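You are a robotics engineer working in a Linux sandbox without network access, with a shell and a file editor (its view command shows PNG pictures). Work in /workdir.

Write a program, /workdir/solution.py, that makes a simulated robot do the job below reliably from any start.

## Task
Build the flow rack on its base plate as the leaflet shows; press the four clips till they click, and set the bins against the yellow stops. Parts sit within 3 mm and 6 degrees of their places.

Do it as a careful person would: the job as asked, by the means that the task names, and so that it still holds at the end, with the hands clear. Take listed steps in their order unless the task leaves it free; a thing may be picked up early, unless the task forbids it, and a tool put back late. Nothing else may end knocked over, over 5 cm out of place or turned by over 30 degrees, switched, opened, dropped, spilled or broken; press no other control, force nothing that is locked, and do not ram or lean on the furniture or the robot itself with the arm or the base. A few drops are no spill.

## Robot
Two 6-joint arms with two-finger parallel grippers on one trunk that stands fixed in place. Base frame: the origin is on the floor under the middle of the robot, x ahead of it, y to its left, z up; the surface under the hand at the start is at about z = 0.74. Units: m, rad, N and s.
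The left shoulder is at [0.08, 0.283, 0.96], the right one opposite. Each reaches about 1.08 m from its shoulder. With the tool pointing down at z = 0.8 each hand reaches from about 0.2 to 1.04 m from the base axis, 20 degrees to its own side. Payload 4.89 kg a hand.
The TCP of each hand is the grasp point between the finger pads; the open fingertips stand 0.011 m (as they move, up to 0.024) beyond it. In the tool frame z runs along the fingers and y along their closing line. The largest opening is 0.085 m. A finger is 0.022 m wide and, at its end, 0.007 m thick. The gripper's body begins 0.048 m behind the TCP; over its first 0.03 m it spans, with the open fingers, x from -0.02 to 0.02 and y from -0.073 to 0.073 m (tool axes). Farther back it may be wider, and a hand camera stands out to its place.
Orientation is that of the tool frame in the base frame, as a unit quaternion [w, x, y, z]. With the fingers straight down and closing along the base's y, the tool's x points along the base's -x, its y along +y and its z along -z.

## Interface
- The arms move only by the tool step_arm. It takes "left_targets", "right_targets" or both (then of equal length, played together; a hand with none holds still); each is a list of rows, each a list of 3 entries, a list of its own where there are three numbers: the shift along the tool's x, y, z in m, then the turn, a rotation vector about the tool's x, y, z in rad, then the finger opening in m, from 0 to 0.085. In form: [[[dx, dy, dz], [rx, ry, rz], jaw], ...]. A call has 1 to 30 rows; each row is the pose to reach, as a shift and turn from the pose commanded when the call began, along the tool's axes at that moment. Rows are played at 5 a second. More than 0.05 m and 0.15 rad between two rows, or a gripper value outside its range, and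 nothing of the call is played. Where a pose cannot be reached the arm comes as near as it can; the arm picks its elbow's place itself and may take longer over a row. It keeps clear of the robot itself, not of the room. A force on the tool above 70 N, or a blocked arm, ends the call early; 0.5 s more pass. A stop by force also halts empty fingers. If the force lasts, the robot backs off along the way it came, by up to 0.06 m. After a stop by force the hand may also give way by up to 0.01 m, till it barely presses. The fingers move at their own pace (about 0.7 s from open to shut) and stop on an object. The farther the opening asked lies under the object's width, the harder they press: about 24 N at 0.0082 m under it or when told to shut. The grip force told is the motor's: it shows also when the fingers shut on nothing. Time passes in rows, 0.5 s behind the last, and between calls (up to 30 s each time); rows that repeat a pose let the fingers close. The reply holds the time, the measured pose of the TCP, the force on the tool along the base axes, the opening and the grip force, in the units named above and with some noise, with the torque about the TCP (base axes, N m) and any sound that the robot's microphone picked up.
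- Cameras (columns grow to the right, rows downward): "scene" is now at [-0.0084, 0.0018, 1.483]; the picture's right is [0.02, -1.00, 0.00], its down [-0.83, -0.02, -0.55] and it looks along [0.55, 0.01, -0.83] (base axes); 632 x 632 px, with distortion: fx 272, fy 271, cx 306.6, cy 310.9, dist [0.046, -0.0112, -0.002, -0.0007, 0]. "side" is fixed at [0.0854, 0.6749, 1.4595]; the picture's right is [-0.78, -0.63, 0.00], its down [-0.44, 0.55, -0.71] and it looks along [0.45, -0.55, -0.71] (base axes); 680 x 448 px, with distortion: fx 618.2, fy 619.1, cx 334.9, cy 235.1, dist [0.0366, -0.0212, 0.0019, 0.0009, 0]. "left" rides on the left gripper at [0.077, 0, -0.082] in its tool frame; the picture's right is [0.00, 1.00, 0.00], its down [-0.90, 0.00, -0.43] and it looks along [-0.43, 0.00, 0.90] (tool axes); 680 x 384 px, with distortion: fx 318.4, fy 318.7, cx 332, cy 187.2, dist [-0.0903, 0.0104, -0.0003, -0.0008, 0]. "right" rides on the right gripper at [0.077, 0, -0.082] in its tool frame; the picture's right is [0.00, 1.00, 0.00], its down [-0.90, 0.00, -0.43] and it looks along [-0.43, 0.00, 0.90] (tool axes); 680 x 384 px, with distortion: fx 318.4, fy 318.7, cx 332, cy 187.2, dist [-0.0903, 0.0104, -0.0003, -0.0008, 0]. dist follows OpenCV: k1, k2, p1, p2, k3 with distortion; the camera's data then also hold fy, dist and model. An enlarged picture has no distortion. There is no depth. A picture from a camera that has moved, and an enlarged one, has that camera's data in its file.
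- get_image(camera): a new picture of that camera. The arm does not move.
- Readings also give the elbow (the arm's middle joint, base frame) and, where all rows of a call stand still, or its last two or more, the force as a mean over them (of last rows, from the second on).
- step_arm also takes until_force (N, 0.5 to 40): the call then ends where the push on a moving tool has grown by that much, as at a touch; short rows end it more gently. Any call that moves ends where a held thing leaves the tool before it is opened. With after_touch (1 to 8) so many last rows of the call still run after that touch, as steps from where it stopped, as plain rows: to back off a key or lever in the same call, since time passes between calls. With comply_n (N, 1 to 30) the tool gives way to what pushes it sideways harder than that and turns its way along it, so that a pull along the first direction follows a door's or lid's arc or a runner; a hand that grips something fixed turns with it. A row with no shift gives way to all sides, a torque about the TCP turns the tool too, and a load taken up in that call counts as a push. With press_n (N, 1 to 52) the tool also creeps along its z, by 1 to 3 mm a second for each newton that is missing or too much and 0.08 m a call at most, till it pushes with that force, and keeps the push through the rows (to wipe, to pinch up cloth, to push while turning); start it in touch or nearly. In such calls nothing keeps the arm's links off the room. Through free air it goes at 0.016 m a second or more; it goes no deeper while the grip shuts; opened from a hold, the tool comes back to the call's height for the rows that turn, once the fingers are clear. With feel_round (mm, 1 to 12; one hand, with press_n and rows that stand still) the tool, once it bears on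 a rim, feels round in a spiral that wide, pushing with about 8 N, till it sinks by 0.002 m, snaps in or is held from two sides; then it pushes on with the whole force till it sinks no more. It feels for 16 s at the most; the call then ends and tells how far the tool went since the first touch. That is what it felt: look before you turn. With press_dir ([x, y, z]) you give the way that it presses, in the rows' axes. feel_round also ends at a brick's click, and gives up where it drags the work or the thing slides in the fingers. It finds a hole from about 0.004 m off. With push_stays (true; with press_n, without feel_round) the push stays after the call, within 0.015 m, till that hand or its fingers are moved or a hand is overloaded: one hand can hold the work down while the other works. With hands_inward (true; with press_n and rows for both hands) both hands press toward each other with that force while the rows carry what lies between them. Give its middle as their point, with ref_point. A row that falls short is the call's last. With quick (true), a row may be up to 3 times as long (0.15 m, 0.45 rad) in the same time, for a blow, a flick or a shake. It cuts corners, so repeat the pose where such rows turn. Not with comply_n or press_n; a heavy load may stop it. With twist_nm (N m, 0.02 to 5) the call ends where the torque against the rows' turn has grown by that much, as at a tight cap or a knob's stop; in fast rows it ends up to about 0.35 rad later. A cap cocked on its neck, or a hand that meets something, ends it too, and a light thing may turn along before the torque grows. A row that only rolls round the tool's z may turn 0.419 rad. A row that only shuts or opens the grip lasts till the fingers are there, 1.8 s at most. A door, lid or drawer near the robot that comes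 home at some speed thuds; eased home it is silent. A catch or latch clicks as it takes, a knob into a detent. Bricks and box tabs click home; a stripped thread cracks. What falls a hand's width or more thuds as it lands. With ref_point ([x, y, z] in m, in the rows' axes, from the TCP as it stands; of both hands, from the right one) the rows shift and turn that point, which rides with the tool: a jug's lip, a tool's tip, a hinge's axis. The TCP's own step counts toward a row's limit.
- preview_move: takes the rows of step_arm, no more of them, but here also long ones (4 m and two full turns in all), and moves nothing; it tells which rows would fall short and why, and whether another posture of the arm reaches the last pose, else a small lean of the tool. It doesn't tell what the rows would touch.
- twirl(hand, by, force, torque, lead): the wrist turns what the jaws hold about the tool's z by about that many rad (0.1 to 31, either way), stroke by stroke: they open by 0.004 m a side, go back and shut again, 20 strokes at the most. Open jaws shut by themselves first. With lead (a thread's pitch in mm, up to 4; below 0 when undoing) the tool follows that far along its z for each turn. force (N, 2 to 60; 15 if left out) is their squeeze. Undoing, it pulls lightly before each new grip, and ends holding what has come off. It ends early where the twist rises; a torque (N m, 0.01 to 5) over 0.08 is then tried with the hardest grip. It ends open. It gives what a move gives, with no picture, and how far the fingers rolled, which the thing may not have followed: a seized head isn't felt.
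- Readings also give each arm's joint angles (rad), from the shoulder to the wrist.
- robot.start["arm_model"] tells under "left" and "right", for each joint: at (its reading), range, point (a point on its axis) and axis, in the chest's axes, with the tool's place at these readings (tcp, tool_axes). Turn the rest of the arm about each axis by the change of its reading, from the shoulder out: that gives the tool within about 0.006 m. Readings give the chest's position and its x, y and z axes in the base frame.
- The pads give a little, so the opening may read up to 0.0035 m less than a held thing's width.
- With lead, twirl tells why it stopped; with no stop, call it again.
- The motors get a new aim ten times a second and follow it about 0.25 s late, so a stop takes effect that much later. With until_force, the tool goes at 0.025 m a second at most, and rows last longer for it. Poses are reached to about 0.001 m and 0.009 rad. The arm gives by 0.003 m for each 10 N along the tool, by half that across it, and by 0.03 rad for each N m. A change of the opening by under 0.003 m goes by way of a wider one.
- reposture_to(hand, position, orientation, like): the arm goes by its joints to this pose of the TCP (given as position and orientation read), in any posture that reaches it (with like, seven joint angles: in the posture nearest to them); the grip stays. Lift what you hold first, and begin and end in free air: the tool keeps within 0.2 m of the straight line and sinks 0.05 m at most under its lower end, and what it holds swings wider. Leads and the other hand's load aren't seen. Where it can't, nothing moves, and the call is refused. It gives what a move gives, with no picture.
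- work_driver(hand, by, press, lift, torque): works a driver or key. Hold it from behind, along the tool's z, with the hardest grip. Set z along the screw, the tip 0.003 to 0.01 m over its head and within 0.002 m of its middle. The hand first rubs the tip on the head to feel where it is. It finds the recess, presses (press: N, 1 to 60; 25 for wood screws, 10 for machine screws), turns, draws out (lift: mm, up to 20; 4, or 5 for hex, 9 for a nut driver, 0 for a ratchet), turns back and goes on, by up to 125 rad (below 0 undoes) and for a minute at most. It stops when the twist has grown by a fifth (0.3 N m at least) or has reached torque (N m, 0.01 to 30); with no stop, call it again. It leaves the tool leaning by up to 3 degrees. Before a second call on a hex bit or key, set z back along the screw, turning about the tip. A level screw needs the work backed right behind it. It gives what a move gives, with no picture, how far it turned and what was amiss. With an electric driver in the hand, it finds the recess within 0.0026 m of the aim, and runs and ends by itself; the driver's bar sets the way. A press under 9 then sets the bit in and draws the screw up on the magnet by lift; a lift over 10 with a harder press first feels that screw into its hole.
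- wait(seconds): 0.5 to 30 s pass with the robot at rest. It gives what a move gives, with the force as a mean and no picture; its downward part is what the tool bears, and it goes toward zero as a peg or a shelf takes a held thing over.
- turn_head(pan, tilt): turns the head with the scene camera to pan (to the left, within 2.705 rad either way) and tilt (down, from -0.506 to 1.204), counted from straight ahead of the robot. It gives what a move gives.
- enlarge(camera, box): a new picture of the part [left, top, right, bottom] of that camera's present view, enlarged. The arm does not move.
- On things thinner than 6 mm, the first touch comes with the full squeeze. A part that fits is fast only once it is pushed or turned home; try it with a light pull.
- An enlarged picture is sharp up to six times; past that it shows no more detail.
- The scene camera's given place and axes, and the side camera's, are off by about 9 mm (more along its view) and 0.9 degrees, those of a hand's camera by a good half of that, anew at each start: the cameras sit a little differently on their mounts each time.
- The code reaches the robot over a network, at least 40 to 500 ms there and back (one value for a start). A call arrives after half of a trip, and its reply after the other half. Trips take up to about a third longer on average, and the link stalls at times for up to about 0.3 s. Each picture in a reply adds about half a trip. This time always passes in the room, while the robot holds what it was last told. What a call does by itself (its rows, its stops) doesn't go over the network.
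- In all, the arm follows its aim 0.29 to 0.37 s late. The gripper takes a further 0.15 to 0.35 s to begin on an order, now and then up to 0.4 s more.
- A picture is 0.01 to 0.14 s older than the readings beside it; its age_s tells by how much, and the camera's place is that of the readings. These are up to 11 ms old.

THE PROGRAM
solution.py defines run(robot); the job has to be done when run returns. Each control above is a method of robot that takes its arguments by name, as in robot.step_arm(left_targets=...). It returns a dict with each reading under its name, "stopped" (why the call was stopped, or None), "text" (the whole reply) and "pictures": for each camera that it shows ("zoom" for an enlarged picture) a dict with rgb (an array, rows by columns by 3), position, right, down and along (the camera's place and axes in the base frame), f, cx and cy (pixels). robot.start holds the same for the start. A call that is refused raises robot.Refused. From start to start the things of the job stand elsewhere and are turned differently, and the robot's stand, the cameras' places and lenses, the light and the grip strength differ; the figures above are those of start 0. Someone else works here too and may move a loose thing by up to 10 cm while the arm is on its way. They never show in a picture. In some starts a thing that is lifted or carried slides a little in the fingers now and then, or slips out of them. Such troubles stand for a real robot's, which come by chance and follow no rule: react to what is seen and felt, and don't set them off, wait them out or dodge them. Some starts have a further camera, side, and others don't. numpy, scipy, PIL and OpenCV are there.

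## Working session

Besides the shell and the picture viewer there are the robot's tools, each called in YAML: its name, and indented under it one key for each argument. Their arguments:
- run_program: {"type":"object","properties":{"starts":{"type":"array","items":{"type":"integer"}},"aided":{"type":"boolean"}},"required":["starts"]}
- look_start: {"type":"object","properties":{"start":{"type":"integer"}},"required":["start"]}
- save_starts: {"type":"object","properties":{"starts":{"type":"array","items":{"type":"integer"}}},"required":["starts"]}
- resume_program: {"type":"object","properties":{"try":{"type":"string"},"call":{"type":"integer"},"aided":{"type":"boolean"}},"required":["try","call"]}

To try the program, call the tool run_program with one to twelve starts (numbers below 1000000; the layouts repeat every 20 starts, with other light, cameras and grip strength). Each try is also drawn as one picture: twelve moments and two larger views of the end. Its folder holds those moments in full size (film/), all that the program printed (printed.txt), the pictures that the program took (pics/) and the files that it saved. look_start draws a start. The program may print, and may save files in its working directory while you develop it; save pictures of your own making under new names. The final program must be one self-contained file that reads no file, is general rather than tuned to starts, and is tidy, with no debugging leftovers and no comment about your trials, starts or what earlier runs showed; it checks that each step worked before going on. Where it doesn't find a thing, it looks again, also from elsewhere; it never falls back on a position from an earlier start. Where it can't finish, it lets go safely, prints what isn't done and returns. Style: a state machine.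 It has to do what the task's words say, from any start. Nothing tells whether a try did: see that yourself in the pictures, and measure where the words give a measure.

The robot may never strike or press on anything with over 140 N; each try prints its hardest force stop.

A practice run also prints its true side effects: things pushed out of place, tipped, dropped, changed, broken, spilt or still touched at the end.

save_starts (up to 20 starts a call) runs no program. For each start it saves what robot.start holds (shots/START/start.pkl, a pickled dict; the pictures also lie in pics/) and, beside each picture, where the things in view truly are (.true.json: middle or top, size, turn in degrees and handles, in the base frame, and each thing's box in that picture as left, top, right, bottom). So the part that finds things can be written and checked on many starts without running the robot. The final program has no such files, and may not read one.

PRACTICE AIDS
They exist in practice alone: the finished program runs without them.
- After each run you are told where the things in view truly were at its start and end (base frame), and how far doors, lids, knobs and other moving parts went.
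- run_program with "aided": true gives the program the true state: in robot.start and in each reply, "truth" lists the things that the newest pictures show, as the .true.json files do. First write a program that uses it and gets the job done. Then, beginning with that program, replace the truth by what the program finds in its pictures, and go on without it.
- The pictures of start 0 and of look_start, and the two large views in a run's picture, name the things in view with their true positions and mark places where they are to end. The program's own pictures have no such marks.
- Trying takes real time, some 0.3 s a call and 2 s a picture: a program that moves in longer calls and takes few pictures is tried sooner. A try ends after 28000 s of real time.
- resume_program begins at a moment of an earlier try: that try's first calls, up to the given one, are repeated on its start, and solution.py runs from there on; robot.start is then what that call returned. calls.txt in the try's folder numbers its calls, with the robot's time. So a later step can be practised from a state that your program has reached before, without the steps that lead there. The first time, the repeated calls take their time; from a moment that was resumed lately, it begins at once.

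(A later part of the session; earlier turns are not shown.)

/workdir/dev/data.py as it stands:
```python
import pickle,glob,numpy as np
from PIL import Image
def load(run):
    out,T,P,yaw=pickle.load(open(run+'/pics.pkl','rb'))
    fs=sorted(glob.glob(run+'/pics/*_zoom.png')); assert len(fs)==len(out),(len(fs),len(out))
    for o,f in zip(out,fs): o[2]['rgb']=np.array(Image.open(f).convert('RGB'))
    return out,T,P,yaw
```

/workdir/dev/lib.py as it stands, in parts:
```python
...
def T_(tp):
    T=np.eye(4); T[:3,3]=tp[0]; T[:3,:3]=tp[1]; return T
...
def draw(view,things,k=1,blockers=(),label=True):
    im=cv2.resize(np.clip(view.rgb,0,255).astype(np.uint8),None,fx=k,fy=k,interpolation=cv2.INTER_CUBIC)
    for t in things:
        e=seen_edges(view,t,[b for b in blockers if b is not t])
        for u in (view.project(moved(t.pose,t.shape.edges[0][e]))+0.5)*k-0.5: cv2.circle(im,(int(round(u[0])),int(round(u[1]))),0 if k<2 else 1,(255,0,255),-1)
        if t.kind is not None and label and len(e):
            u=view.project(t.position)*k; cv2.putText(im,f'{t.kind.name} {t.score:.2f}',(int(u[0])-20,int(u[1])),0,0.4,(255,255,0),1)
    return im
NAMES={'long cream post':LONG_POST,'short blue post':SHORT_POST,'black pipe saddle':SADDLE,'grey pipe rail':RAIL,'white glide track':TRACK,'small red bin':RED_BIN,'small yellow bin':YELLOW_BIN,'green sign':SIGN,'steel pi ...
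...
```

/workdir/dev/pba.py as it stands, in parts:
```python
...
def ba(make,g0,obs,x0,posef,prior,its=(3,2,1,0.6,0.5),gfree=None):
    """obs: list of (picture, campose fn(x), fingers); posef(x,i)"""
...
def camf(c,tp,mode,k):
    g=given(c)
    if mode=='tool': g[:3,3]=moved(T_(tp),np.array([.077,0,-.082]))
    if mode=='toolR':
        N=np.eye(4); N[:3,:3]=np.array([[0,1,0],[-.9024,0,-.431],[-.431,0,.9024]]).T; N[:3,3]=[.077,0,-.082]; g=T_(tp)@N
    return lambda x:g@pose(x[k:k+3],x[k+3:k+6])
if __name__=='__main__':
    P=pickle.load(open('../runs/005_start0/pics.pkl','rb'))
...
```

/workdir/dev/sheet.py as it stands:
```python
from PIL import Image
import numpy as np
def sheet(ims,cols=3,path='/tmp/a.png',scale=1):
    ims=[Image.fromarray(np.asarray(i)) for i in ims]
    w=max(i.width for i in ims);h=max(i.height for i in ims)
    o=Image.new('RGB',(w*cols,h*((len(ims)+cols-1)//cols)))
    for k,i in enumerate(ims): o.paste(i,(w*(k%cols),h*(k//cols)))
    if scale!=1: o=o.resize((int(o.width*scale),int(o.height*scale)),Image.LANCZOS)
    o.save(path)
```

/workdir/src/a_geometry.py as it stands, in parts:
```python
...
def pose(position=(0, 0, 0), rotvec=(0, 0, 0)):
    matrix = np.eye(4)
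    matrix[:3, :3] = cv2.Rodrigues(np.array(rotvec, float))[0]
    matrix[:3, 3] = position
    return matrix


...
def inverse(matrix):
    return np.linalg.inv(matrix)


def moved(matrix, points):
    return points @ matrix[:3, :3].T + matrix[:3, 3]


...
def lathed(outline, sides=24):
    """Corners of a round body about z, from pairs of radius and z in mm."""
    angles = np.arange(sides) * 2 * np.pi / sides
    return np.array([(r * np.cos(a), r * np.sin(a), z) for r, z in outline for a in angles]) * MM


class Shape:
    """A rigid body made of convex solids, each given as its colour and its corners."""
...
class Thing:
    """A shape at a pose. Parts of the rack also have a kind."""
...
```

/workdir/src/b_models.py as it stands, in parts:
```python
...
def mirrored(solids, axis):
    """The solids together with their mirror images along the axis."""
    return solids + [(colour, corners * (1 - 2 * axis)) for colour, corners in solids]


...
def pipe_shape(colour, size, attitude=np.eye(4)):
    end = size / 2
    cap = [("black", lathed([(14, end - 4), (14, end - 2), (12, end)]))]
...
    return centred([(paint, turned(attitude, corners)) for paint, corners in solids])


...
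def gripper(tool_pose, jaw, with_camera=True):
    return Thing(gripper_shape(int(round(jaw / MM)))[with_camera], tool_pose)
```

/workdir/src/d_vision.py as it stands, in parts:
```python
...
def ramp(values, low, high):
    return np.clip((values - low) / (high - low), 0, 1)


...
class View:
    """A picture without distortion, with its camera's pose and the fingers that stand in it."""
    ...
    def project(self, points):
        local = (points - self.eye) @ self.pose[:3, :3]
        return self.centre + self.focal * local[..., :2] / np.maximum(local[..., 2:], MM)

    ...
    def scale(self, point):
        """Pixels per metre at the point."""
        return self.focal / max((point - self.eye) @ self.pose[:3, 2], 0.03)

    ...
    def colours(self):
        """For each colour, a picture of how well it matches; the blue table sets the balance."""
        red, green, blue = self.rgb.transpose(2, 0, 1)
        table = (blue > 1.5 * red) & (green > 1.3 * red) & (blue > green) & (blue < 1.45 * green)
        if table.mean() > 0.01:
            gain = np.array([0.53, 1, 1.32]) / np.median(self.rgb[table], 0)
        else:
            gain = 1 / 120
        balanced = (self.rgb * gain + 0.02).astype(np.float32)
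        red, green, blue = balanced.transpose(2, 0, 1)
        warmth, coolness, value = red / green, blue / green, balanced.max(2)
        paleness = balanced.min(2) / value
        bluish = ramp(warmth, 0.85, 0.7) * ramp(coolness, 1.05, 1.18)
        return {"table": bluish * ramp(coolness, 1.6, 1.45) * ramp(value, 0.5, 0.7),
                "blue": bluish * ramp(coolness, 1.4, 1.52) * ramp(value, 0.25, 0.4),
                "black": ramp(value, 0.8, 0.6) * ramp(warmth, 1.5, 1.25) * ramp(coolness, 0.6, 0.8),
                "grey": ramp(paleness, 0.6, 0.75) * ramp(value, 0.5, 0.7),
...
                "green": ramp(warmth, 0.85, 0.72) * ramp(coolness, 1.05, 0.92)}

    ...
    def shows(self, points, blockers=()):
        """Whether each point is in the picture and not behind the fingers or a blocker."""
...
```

View /tmp/a.png

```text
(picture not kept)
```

```bash
cd /workdir && python3 - <<'EOF'
p='/workdir/src/b_models.py'; s=open(p).read()
s=s.replace('''    cap = [("black", lathed([(14, end - 4), (14, end - 2), (12, end)]))]
    solids = [(colour, lathed([(14, 4 - end), (14, end - 4)]))] + mirrored(cap, Z)''','''    cap = [("black", lathed([(14, end - 4), (14, end - 2), (12, end)]))]
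    solids = [(colour, lathed([(13.9, 4 - end), (13.9, end - 4)]))] + mirrored(cap, Z)''')
open(p,'w').write(s)
p='/workdir/src/d_vision.py'; s=open(p).read()
s=s.replace('''"red": ramp(warmth, 1.4, 1.7) * ramp(coolness, 0.45, 0.65),''','''"red": ramp(warmth, 1.2, 1.5) * ramp(coolness, 0.45, 0.65),''')
s=s.replace('''"yellow": ramp(coolness, 0.8, 0.65) * ramp(warmth, 0.95, 1.08) * ramp(warmth, 1.9, 1.6),''','''"yellow": ramp(coolness, 0.88, 0.72) * ramp(warmth, 0.82, 0.95) * ramp(warmth, 1.9, 1.6),''')
open(p,'w').write(s)
EOF
cd dev && python3 t6.py | head -3; python3 -c "
import pickle,numpy as np
np.set_printoptions(precision=4,suppress=True)
s=pickle.load(open('../shots/18/start.pkl','rb'))
print(s.keys()); print(s['arm_model']['right']); print({k:v for k,v in s['pictures']['left'].items() if k!='rgb'})
for i in range(20):
    s=pickle.load(open(f'../shots/{i}/start.pkl','rb')); print(i,s['left_position'],s['right_position'],s['head pan, tilt'],[ (np.array(s['pictures'][k]['position'])-s[k+'_position']).round(4) for k in ('left','right')],'side' in s['pictures'], s['left_orientation'],s['chest position'])
"
```

```text
saddle 0.78 [-0.3 -0.7 -0.2]; blue post 0.79 [1.1 0.5 0. ]; rail 0.6 [-0.1  0.6 -0.3]; track 0.79 [-0.6  0.7  0. ]; red bin 0.92 [ 0.5 -0.7  0.3]; sign 0.74 [-0.4 -0.8  0. ]; clip 0.75 [-0.4 -0.7  0.2]; saddle 0.83 [0.6 0.2 0.2]; rail 0.91 [ 0.   0.2 -0. ]; track 0.92 [0.6 0.3 0.4]; yellow bin 0.92 [-0.   0.4  0.2]; 
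cream post 0.9 [ 0.3 -0.3  0. ]; saddle 0.84 [ 0.5 -0.6  0.1]; blue post 0.81 [ 0.9 -0.4  0. ]; rail 0.41 [ 0.7 -0.5  0.1]; track 0.89 [1.  0.1 0.3]; red bin 0.9 [ 0.4 -1.   0.3]; sign 0.63 [-0.4  0.4 -2. ]; clip 0.73 [ 0.1 -0.4 -0.3]; saddle 0.83 [ 0.4  0.4 -0.2]; rail 0.65 [2.1 0.5 0. ]; track 0.8 [1.1 0.6 0.2]; yellow bin 0.89 [ 0.8 -0.5  0.3]; 
cream post 0.89 [-0.2 -0.2  0. ]; saddle 0.81 [-0.1  0.2 -0.6]; blue post 0.7 [-0.9  0.1  0. ]; track 0.84 [-0.6  0.7  0.2]; red bin 0.89 [ 0.1 -0.1  0.3]; sign 0.73 [-0.3  2.6 -0.3]; saddle 0.82 [ 0.1 -0.3 -0.4]; rail 0.72 [0.2 0.6 0.2]; track 0.9 [-0.   0.   0.4]; yellow bin 0.93 [ 0.2  0.4 -0.1]; clip 0.73 [-0.4  0.3 -0.4]; 
dict_keys(['stopped', 'text', 't', 'left_position', 'left_orientation', 'left_ft_force', 'left_ft_torque', 'left_grip_width', 'left_gripper_force', 'left_joint angles', 'left_elbow', 'right_position', 'right_orientation', 'right_ft_force', 'right_ft_torque', 'right_grip_width', 'right_gripper_force', 'right_joint angles', 'right_elbow', 'chest position', 'chest axes', 'head pan, tilt', 'pictures', 'arm_model'])
{'at': [-1.62438, -0.20141, 0.0, 2.09631, 1.89508, 1.5708, -1.6242], 'range': [[-2.96706, 2.96706], [-1.65806, 1.95477], [0.0, 0.0], [0.03491, 2.86234], [-1.15192, 4.76475], [-2.96706, 2.96706], [-3.05433, 3.05433]], 'point': [[0.06, -0.42, 0.0], [0.1978, -0.4274, 0.0], [0.1978, -0.4274, 0.0], [0.0715, -0.3355, 0.4164], [0.0517, -0.7065, 0.2915], [0.1785, -0.7133, 0.2915], [0.1731, -0.8132, 0.1915]], 'axis': [[0.0, 0.0, 1.0], [0.9986, -0.0535, 0.0], [0.0, 0.0, 0.0], [0.9986, -0.0535, 0.0], [-0.9986, 0.0535, 0.0], [0.0535, 0.9986, 0.0], [0.0, 0.0, -1.0]], 'slides': [False, False, False, False, False, False, False], 'tcp': [0.1731, -0.8132, 0.0495], 'tool_axes': [[-1.0, 0.0, 0.0], [0.0, 1.0, 0.0],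 [0.0, 0.0, -1.0]]}
{'position': array([ 0.3937, -0.079 ,  1.0934]), 'right': array([-0.0012,  1.    , -0.0001]), 'down': array([0.9026, 0.0011, 0.4305]), 'along': array([ 0.4305,  0.0004, -0.9026]), 'f': 318.4, 'cx': 332.0, 'cy': 187.2, 'fy': 318.7, 'dist': array([-0.0903,  0.0104, -0.0003, -0.0008,  0.    ]), 'model': 'radial', 'age_s': 0.041}
0 [0.6475, 0.3712, 1.0706] [0.6483, -0.2368, 1.0241] [0.024, 0.986] [array([-0.0761,  0.0009,  0.0814]), array([-0.0769,  0.0003,  0.0807])] True [0.0, 0.0, 1.0, 0.0] [-0.0001, -0.0001, 0.9599]
1 [0.6622, 0.4239, 1.0264] [0.5547, -0.2461, 1.0196] [-0.031, 0.737] [array([-0.0765, -0.001 ,  0.0814]), array([-0.0761,  0.    ,  0.0807])] True [0.0, 0.0, 1.0, 0.0] [-0.0002, 0.0001, 0.9598]
2 [0.6275, 0.2806, 1.0442] [0.6829, -0.2348, 1.0319] [0.093, 0.918] [array([-0.078 ,  0.0001,  0.0814]), array([-0.0774,  0.    ,  0.0807])] True [0.0, 0.0, 1.0, 0.0] [-0.0001, -0.0002, 0.9598]
3 [0.6504, 0.223, 1.0727] [0.6193, -0.3001, 1.0319] [-0.012, 0.92] [array([-0.0761, -0.0004,  0.0813]), array([-0.0767,  0.0001,  0.0808])] True [0.0, 0.0, 1.0, 0.0] [-0.0001, -0.0001, 0.96]
4 [0.5335, 0.1723, 1.069] [0.6824, -0.4091, 1.0622] [-0.134, 0.951] [array([-0.0769,  0.0009,  0.0815]), array([-0.0771,  0.0003,  0.081 ])] True [0.0, 0.0, 1.0, 0.0] [-0.0001, 0.0001, 0.96]
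5 [0.5595, -0.0312, 1.0303] [0.1534, -0.7948, 1.0578] [-0.515, 0.963] [array([-0.0758,  0.0003,  0.0816]), array([-0.0765,  0.0003,  0.0807])] True [0.0, 0.0, 1.0, 0.0] [0.0001, 0.0002, 0.9601]
6 [0.6525, 0.4025, 1.0205] [0.6063, -0.1461, 1.0219] [0.253, 0.798] [array([-0.0762, -0.0007,  0.0817]), array([-0.0764, -0.0001,  0.0805])] True [0.0, 0.0, 1.0, 0.0] [-0.0001, 0.0001, 0.96]
7 [0.5094, 0.2337, 1.0784] [0.5568, -0.228, 1.0922] [0.187, 0.925] [array([-0.0762, -0.0014,  0.0814]), array([-0.0764, -0.0002,  0.0803])] True [0.0, 0.0, 1.0, 0.0] [-0.0001, 0.0, 0.96]
8 [0.6812, 0.327, 1.0681] [0.527, -0.1912, 1.0394] [0.051, 0.963] [array([-0.0773,  0.0007,  0.0814]), array([-0.0773, -0.0001,  0.0807])] True [0.0, 0.0, 1.0, 0.0] [0.0, 0.0001, 0.96]
9 [0.5022, 0.3393, 1.0398] [0.599, -0.2209, 1.0685] [0.03, 0.883] [array([-0.0777,  0.0004,  0.0815]), array([-0.0771, -0.0003,  0.0807])] True [0.0, 0.0, 1.0, 0.0] [0.0, 0.0001, 0.96]
10 [0.6891, 0.3177, 1.0143] [0.6868, -0.3126, 1.028] [0.164, 0.927] [array([-0.0781,  0.0004,  0.0813]), array([-0.0774, -0.0002,  0.0805])] True [0.0, 0.0, 1.0, 0.0] [-0.0001, -0.0, 0.96]
11 [0.6542, 0.3401, 1.047] [0.5358, -0.1649, 1.0752] [0.086, 0.883] [array([-0.0763,  0.0007,  0.0815]), array([-0.0769,  0.0002,  0.0811])] True [0.0, 0.0, 1.0, 0.0] [0.0, 0.0001, 0.96]
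12 [0.557, -0.0618, 1.0631] [0.4511, -0.6299, 1.0932] [-0.473, 1.002] [array([-0.0777,  0.0003,  0.0815]), array([-0.0775,  0.0001,  0.0809])] True [0.0, 0.0, 1.0, 0.0] [0.0001, 0.0002, 0.96]
13 [0.5111, 0.2304, 1.0833] [0.608, -0.2496, 1.0917] [0.031, 0.853] [array([-0.0777,  0.0011,  0.0812]), array([-0.0778,  0.0003,  0.0803])] True [0.0, 0.0, 1.0, 0.0] [-0.0001, -0.0001, 0.96]
14 [0.6219, 0.2825, 1.0012] [0.6113, -0.2141, 1.0879] [0.049, 0.96] [array([-0.0779, -0.0003,  0.0814]), array([-0.0771, -0.0004,  0.0806])] True [0.0, 0.0, 1.0, 0.0] [-0.0002, -0.0, 0.9601]
15 [0.654, 0.2822, 1.0675] [0.6564, -0.2648, 1.0735] [0.166, 0.894] [array([-0.0775,  0.0008,  0.0813]), array([-0.0773, -0.0001,  0.0807])] True [0.0, 0.0, 1.0, 0.0] [0.0, 0.0, 0.9601]
16 [0.6017, 0.2588, 1.0905] [0.5484, -0.1168, 1.0538] [-0.042, 0.859] [array([-0.077 , -0.0012,  0.0815]), array([-0.0768, -0.0002,  0.0807])] True [0.0, 0.0, 1.0, 0.0] [0.0003, 0.0, 0.9598]
17 [0.5126, 0.2271, 1.0203] [0.6688, -0.3108, 1.0604] [-0.098, 1.065] [array([-0.0762,  0.0001,  0.0812]), array([-0.0769,  0.    ,  0.081 ])] True [0.0, 0.0, 1.0, 0.0] [-0.0002, -0.0, 0.96]
18 [0.4677, -0.0781, 1.0195] [0.1735, -0.8131, 1.0094] [-0.541, 1.079] [array([-0.074 , -0.0009,  0.0739]), array([-0.0769, -0.0007,  0.0807])] True [0.0, 0.0, 1.0, 0.0] [-0.0, -0.0, 0.9599]
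19 [0.5888, 0.3158, 1.0025] [0.5387, -0.1551, 1.0805] [0.117, 0.963] [array([-0.0766,  0.0011,  0.0813]), array([-0.0771,  0.0005,  0.0806])] True [0.0, 0.0, 1.0, 0.0] [0.0, -0.0001, 0.9602]
```

```bash
cd /workdir/dev && cat > layouts.py <<'EOF'
from lib import *
import json
def layout(i):
    T={}
    for f in glob.glob(f'/workdir/shots/{i}/pics/*.true.json'):
        for x in json.load(open(f))['things']: T[(x['name'],*x['centre'])]=x
    T=[x for x in T.values() if x['name'] in NAMES]
    sg=[t for t in T if 'sign' in t['name']][0]; yaw=np.radians((sg['yaw']+180)%180-90)
    F=pose([*sg['centre'][:2],0.74],[0,0,yaw])@pose([0.24,0,0])
    return F,[Thing(NAMES[x['name']].shape,pose(x['centre'],[0,0,np.radians(x['yaw']+90)]),NAMES[x['name']],1.0) for x in T]
if __name__=='__main__':
    ims=[]
    col={LONG_POST:(240,230,180),SHORT_POST:(20,20,255),SADDLE:(0,0,0),RAIL:(120,120,120),CLIP:(255,0,255),TRACK:(255,255,255),RED_BIN:(255,0,0),YELLOW_BIN:(255,220,0),SIGN:(0,255,0),PLATE:(190,190,190)}
    for i in range(20):
        F,th=layout(i); im=np.full((330,380,3),(70,140,190),np.uint8)
        px=lambda p:np.c_[190-p[:,1]*500,140-p[:,0]*500].round().astype(np.int32)
        for t in [Thing(PLATE.shape,F,PLATE)]+th:
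            for c,k in t.shape.solids: cv2.fillConvexPoly(im,cv2.convexHull(px(moved(inverse(F)@t.pose,k))),(0,0,0) if c=='black' and t.kind is PLATE else (255,200,0) if c=='yellow' else col[t.kind])
        b=moved(inverse(F),np.array([[.06,.42,0],[.06,-.42,0]]))
        cv2.putText(im,f'{i} L{b[0,:2].round(2)} R{b[1,:2].round(2)}',(5,15),0,0.5,(255,255,255),1); ims.append(im)
    sheet(ims,5,'/tmp/a.png')
EOF
python3 layouts.py
```

```text
(no output)
```

View /tmp/a.png

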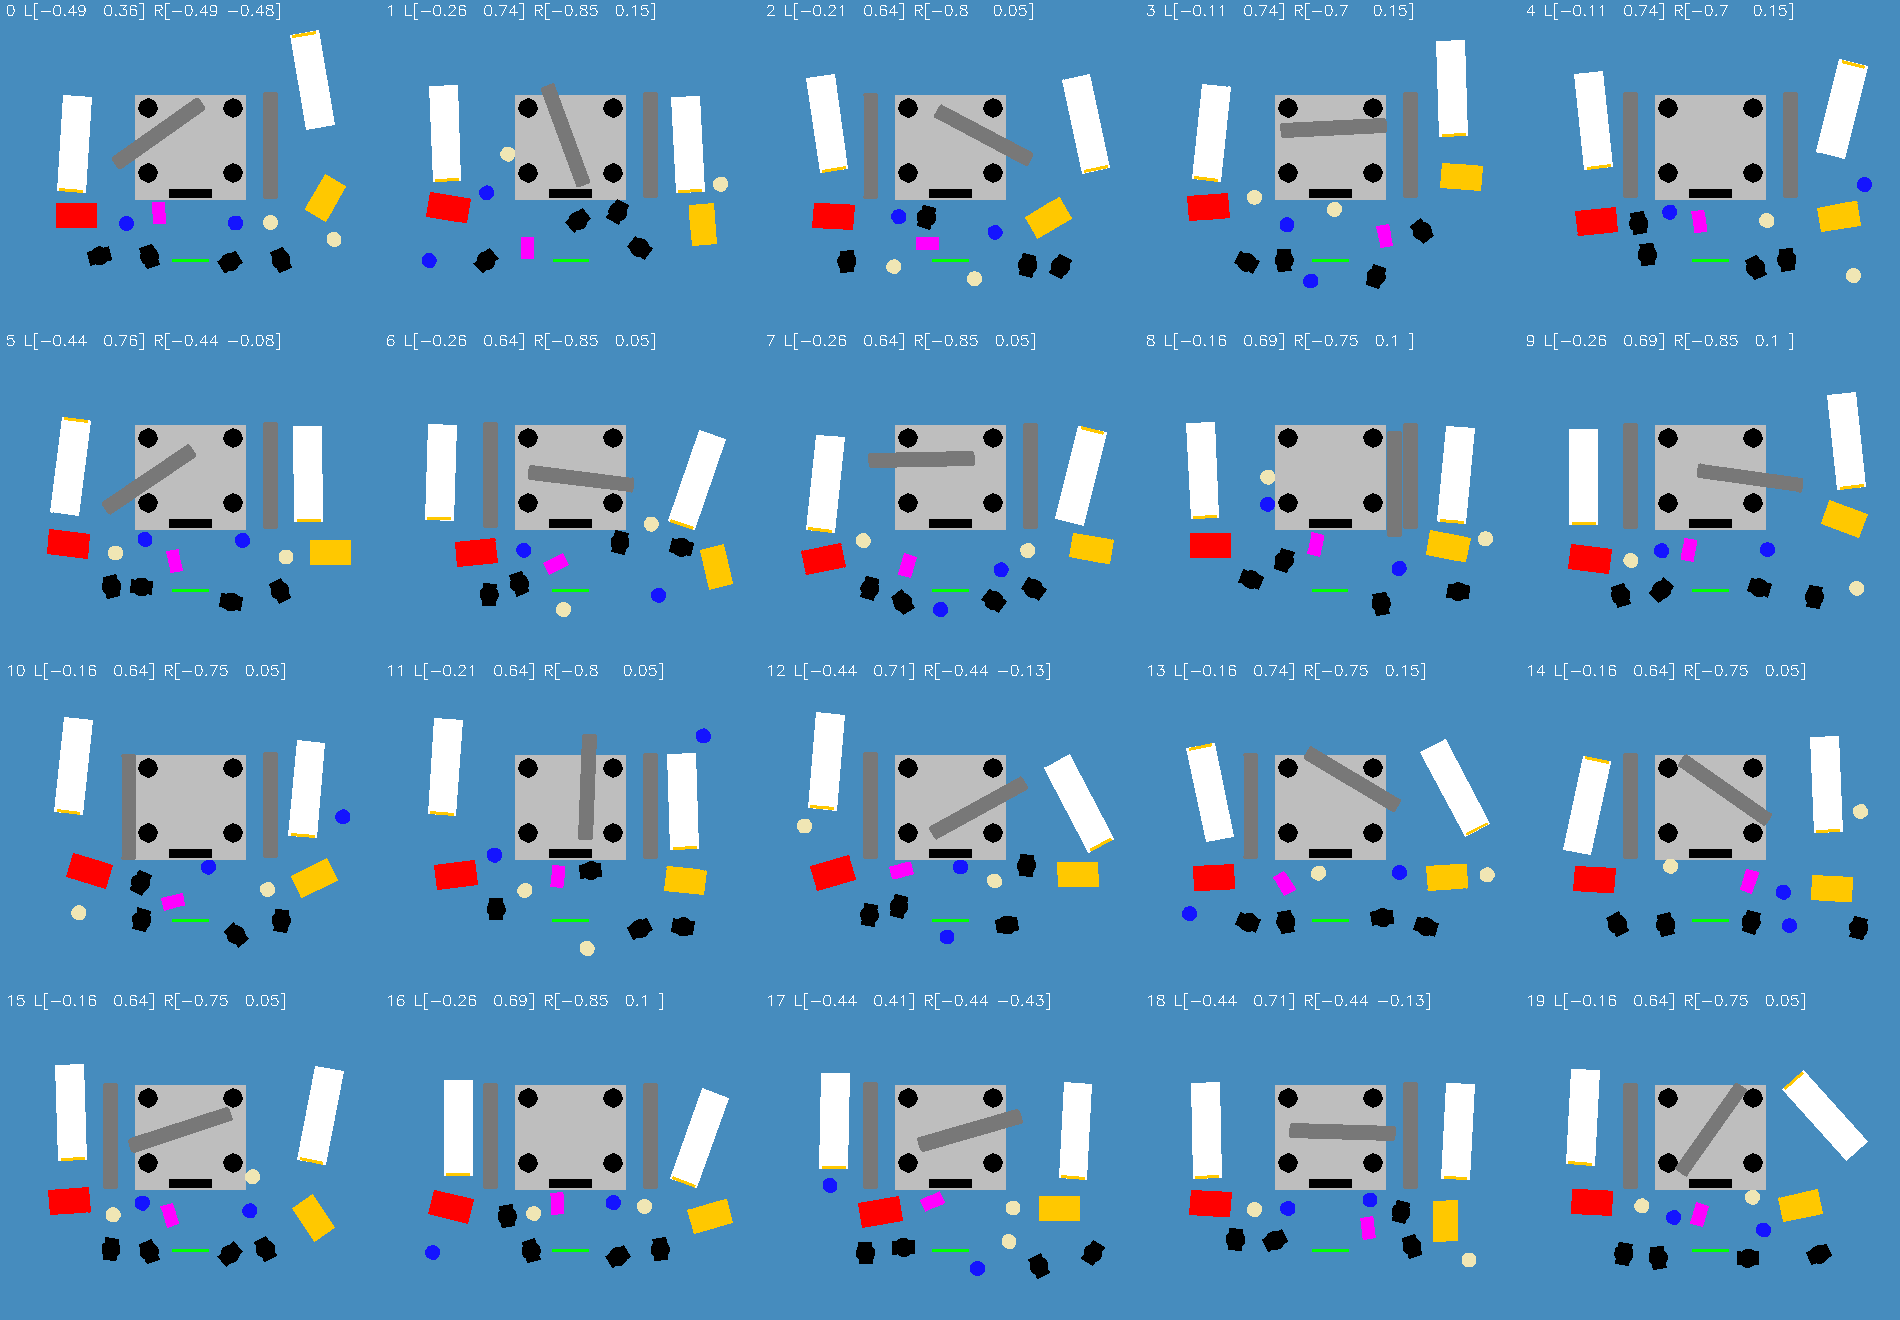

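```bash
cd /workdir/dev && cat > t8.py <<'EOF'
from pba import *
M=pickle.load(open('mounts.pkl','rb'))
def cradle(x0,x1,w,t,bl,bw,h,nw,yc):
    s=[("grey",box((x0+.5,x1-.5),(yc-w,yc+w),(0,t)))]
    for a,b in ((x0,x0+bl),(x1-bl,x1)):
        for k in (1,-1): s.append(("grey",np.array([(x,yc+k*y,z) for x in (a,b) for y,z in ((0,0),(bw,0),(bw,h),(nw,h),(0,3.3))])*MM))
    return Shape(s,1.5*MM)
def holder(x0,x1,w,h): return Shape([("grey",box((x0,x1),(-w,w),(0,h)))],2*MM)
ims=[]
for r in (100,118):
    out,T,Pp,yaw=load(f'../runs/006_start{r}')
    os_=[o for o in out if o[1]!='scene']
    obs=[(o[2],(lambda x,p=camf(o[2],o[3],'tool',0)(M[f'{r}{o[1][0]}','tool']):p),[gripper(T_(o[3]),0.085,False)]+[Thing(NAMES[x['name']].shape,pose(x['centre'],[0,0,np.radians(x['yaw']+90)])) for x in T]) for o in os_]
    for make,g0,c in ((cradle,[-85.2,65.1,17.1,3.1,12.2,19.1,14.1,12.1,160.05],(-.01,.16,0)),(holder,[-251.1,-229.3,42.1,14.2],(-.24,0,0.05))):
        ob=[o for o in obs if View(o[0],o[1](0),o[2][:1]).shows((Pp+c)[None])[0]]
        g,x,res,vs=ba(make,g0,ob,[0.],lambda x,i:pose(Pp),0.02,its=(3,2,1.5,1,1)); print(r,len(ob),g.round(1),res)
        for v in sorted(vs,key=lambda v:-v.scale(Pp+c))[:3]:
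            im=draw(v,[Thing(make(*g),pose(Pp))],2); u=(v.project(Pp+c)*2).astype(int); ims.append(np.pad(im,((250,250),(300,300),(0,0)))[u[1]:u[1]+500,u[0]:u[0]+600])
sheet(ims,4,'/tmp/a.png',0.7)
EOF
python3 t8.py
```

```text
100 12 [-88.1  68.1  18.9   4.1  12.   19.   16.2  15.5 160.2] [0.45, 0.29, 0.31, 0.2, 0.53, 0.3, 0.15, 0.47, 0.42, 0.49, 0.16, 0.13]
100 7 [-249.1 -231.2   42.    17.6] [0.76, 0.55, 0.92, 0.16, 0.2, 0.35, 0.12]
118 12 [-88.3  67.4  18.9   3.1  11.9  19.   15.4  15.4 160.2] [0.2, 0.25, 0.41, 0.2, 0.14, 0.47, 0.29, 0.18, 0.19, 0.33, 0.13, 0.1]
118 7 [-249.5 -231.3   42.1   16.9] [0.15, 0.29, 0.23, 0.09, 0.1, 0.13, 0.15]
```

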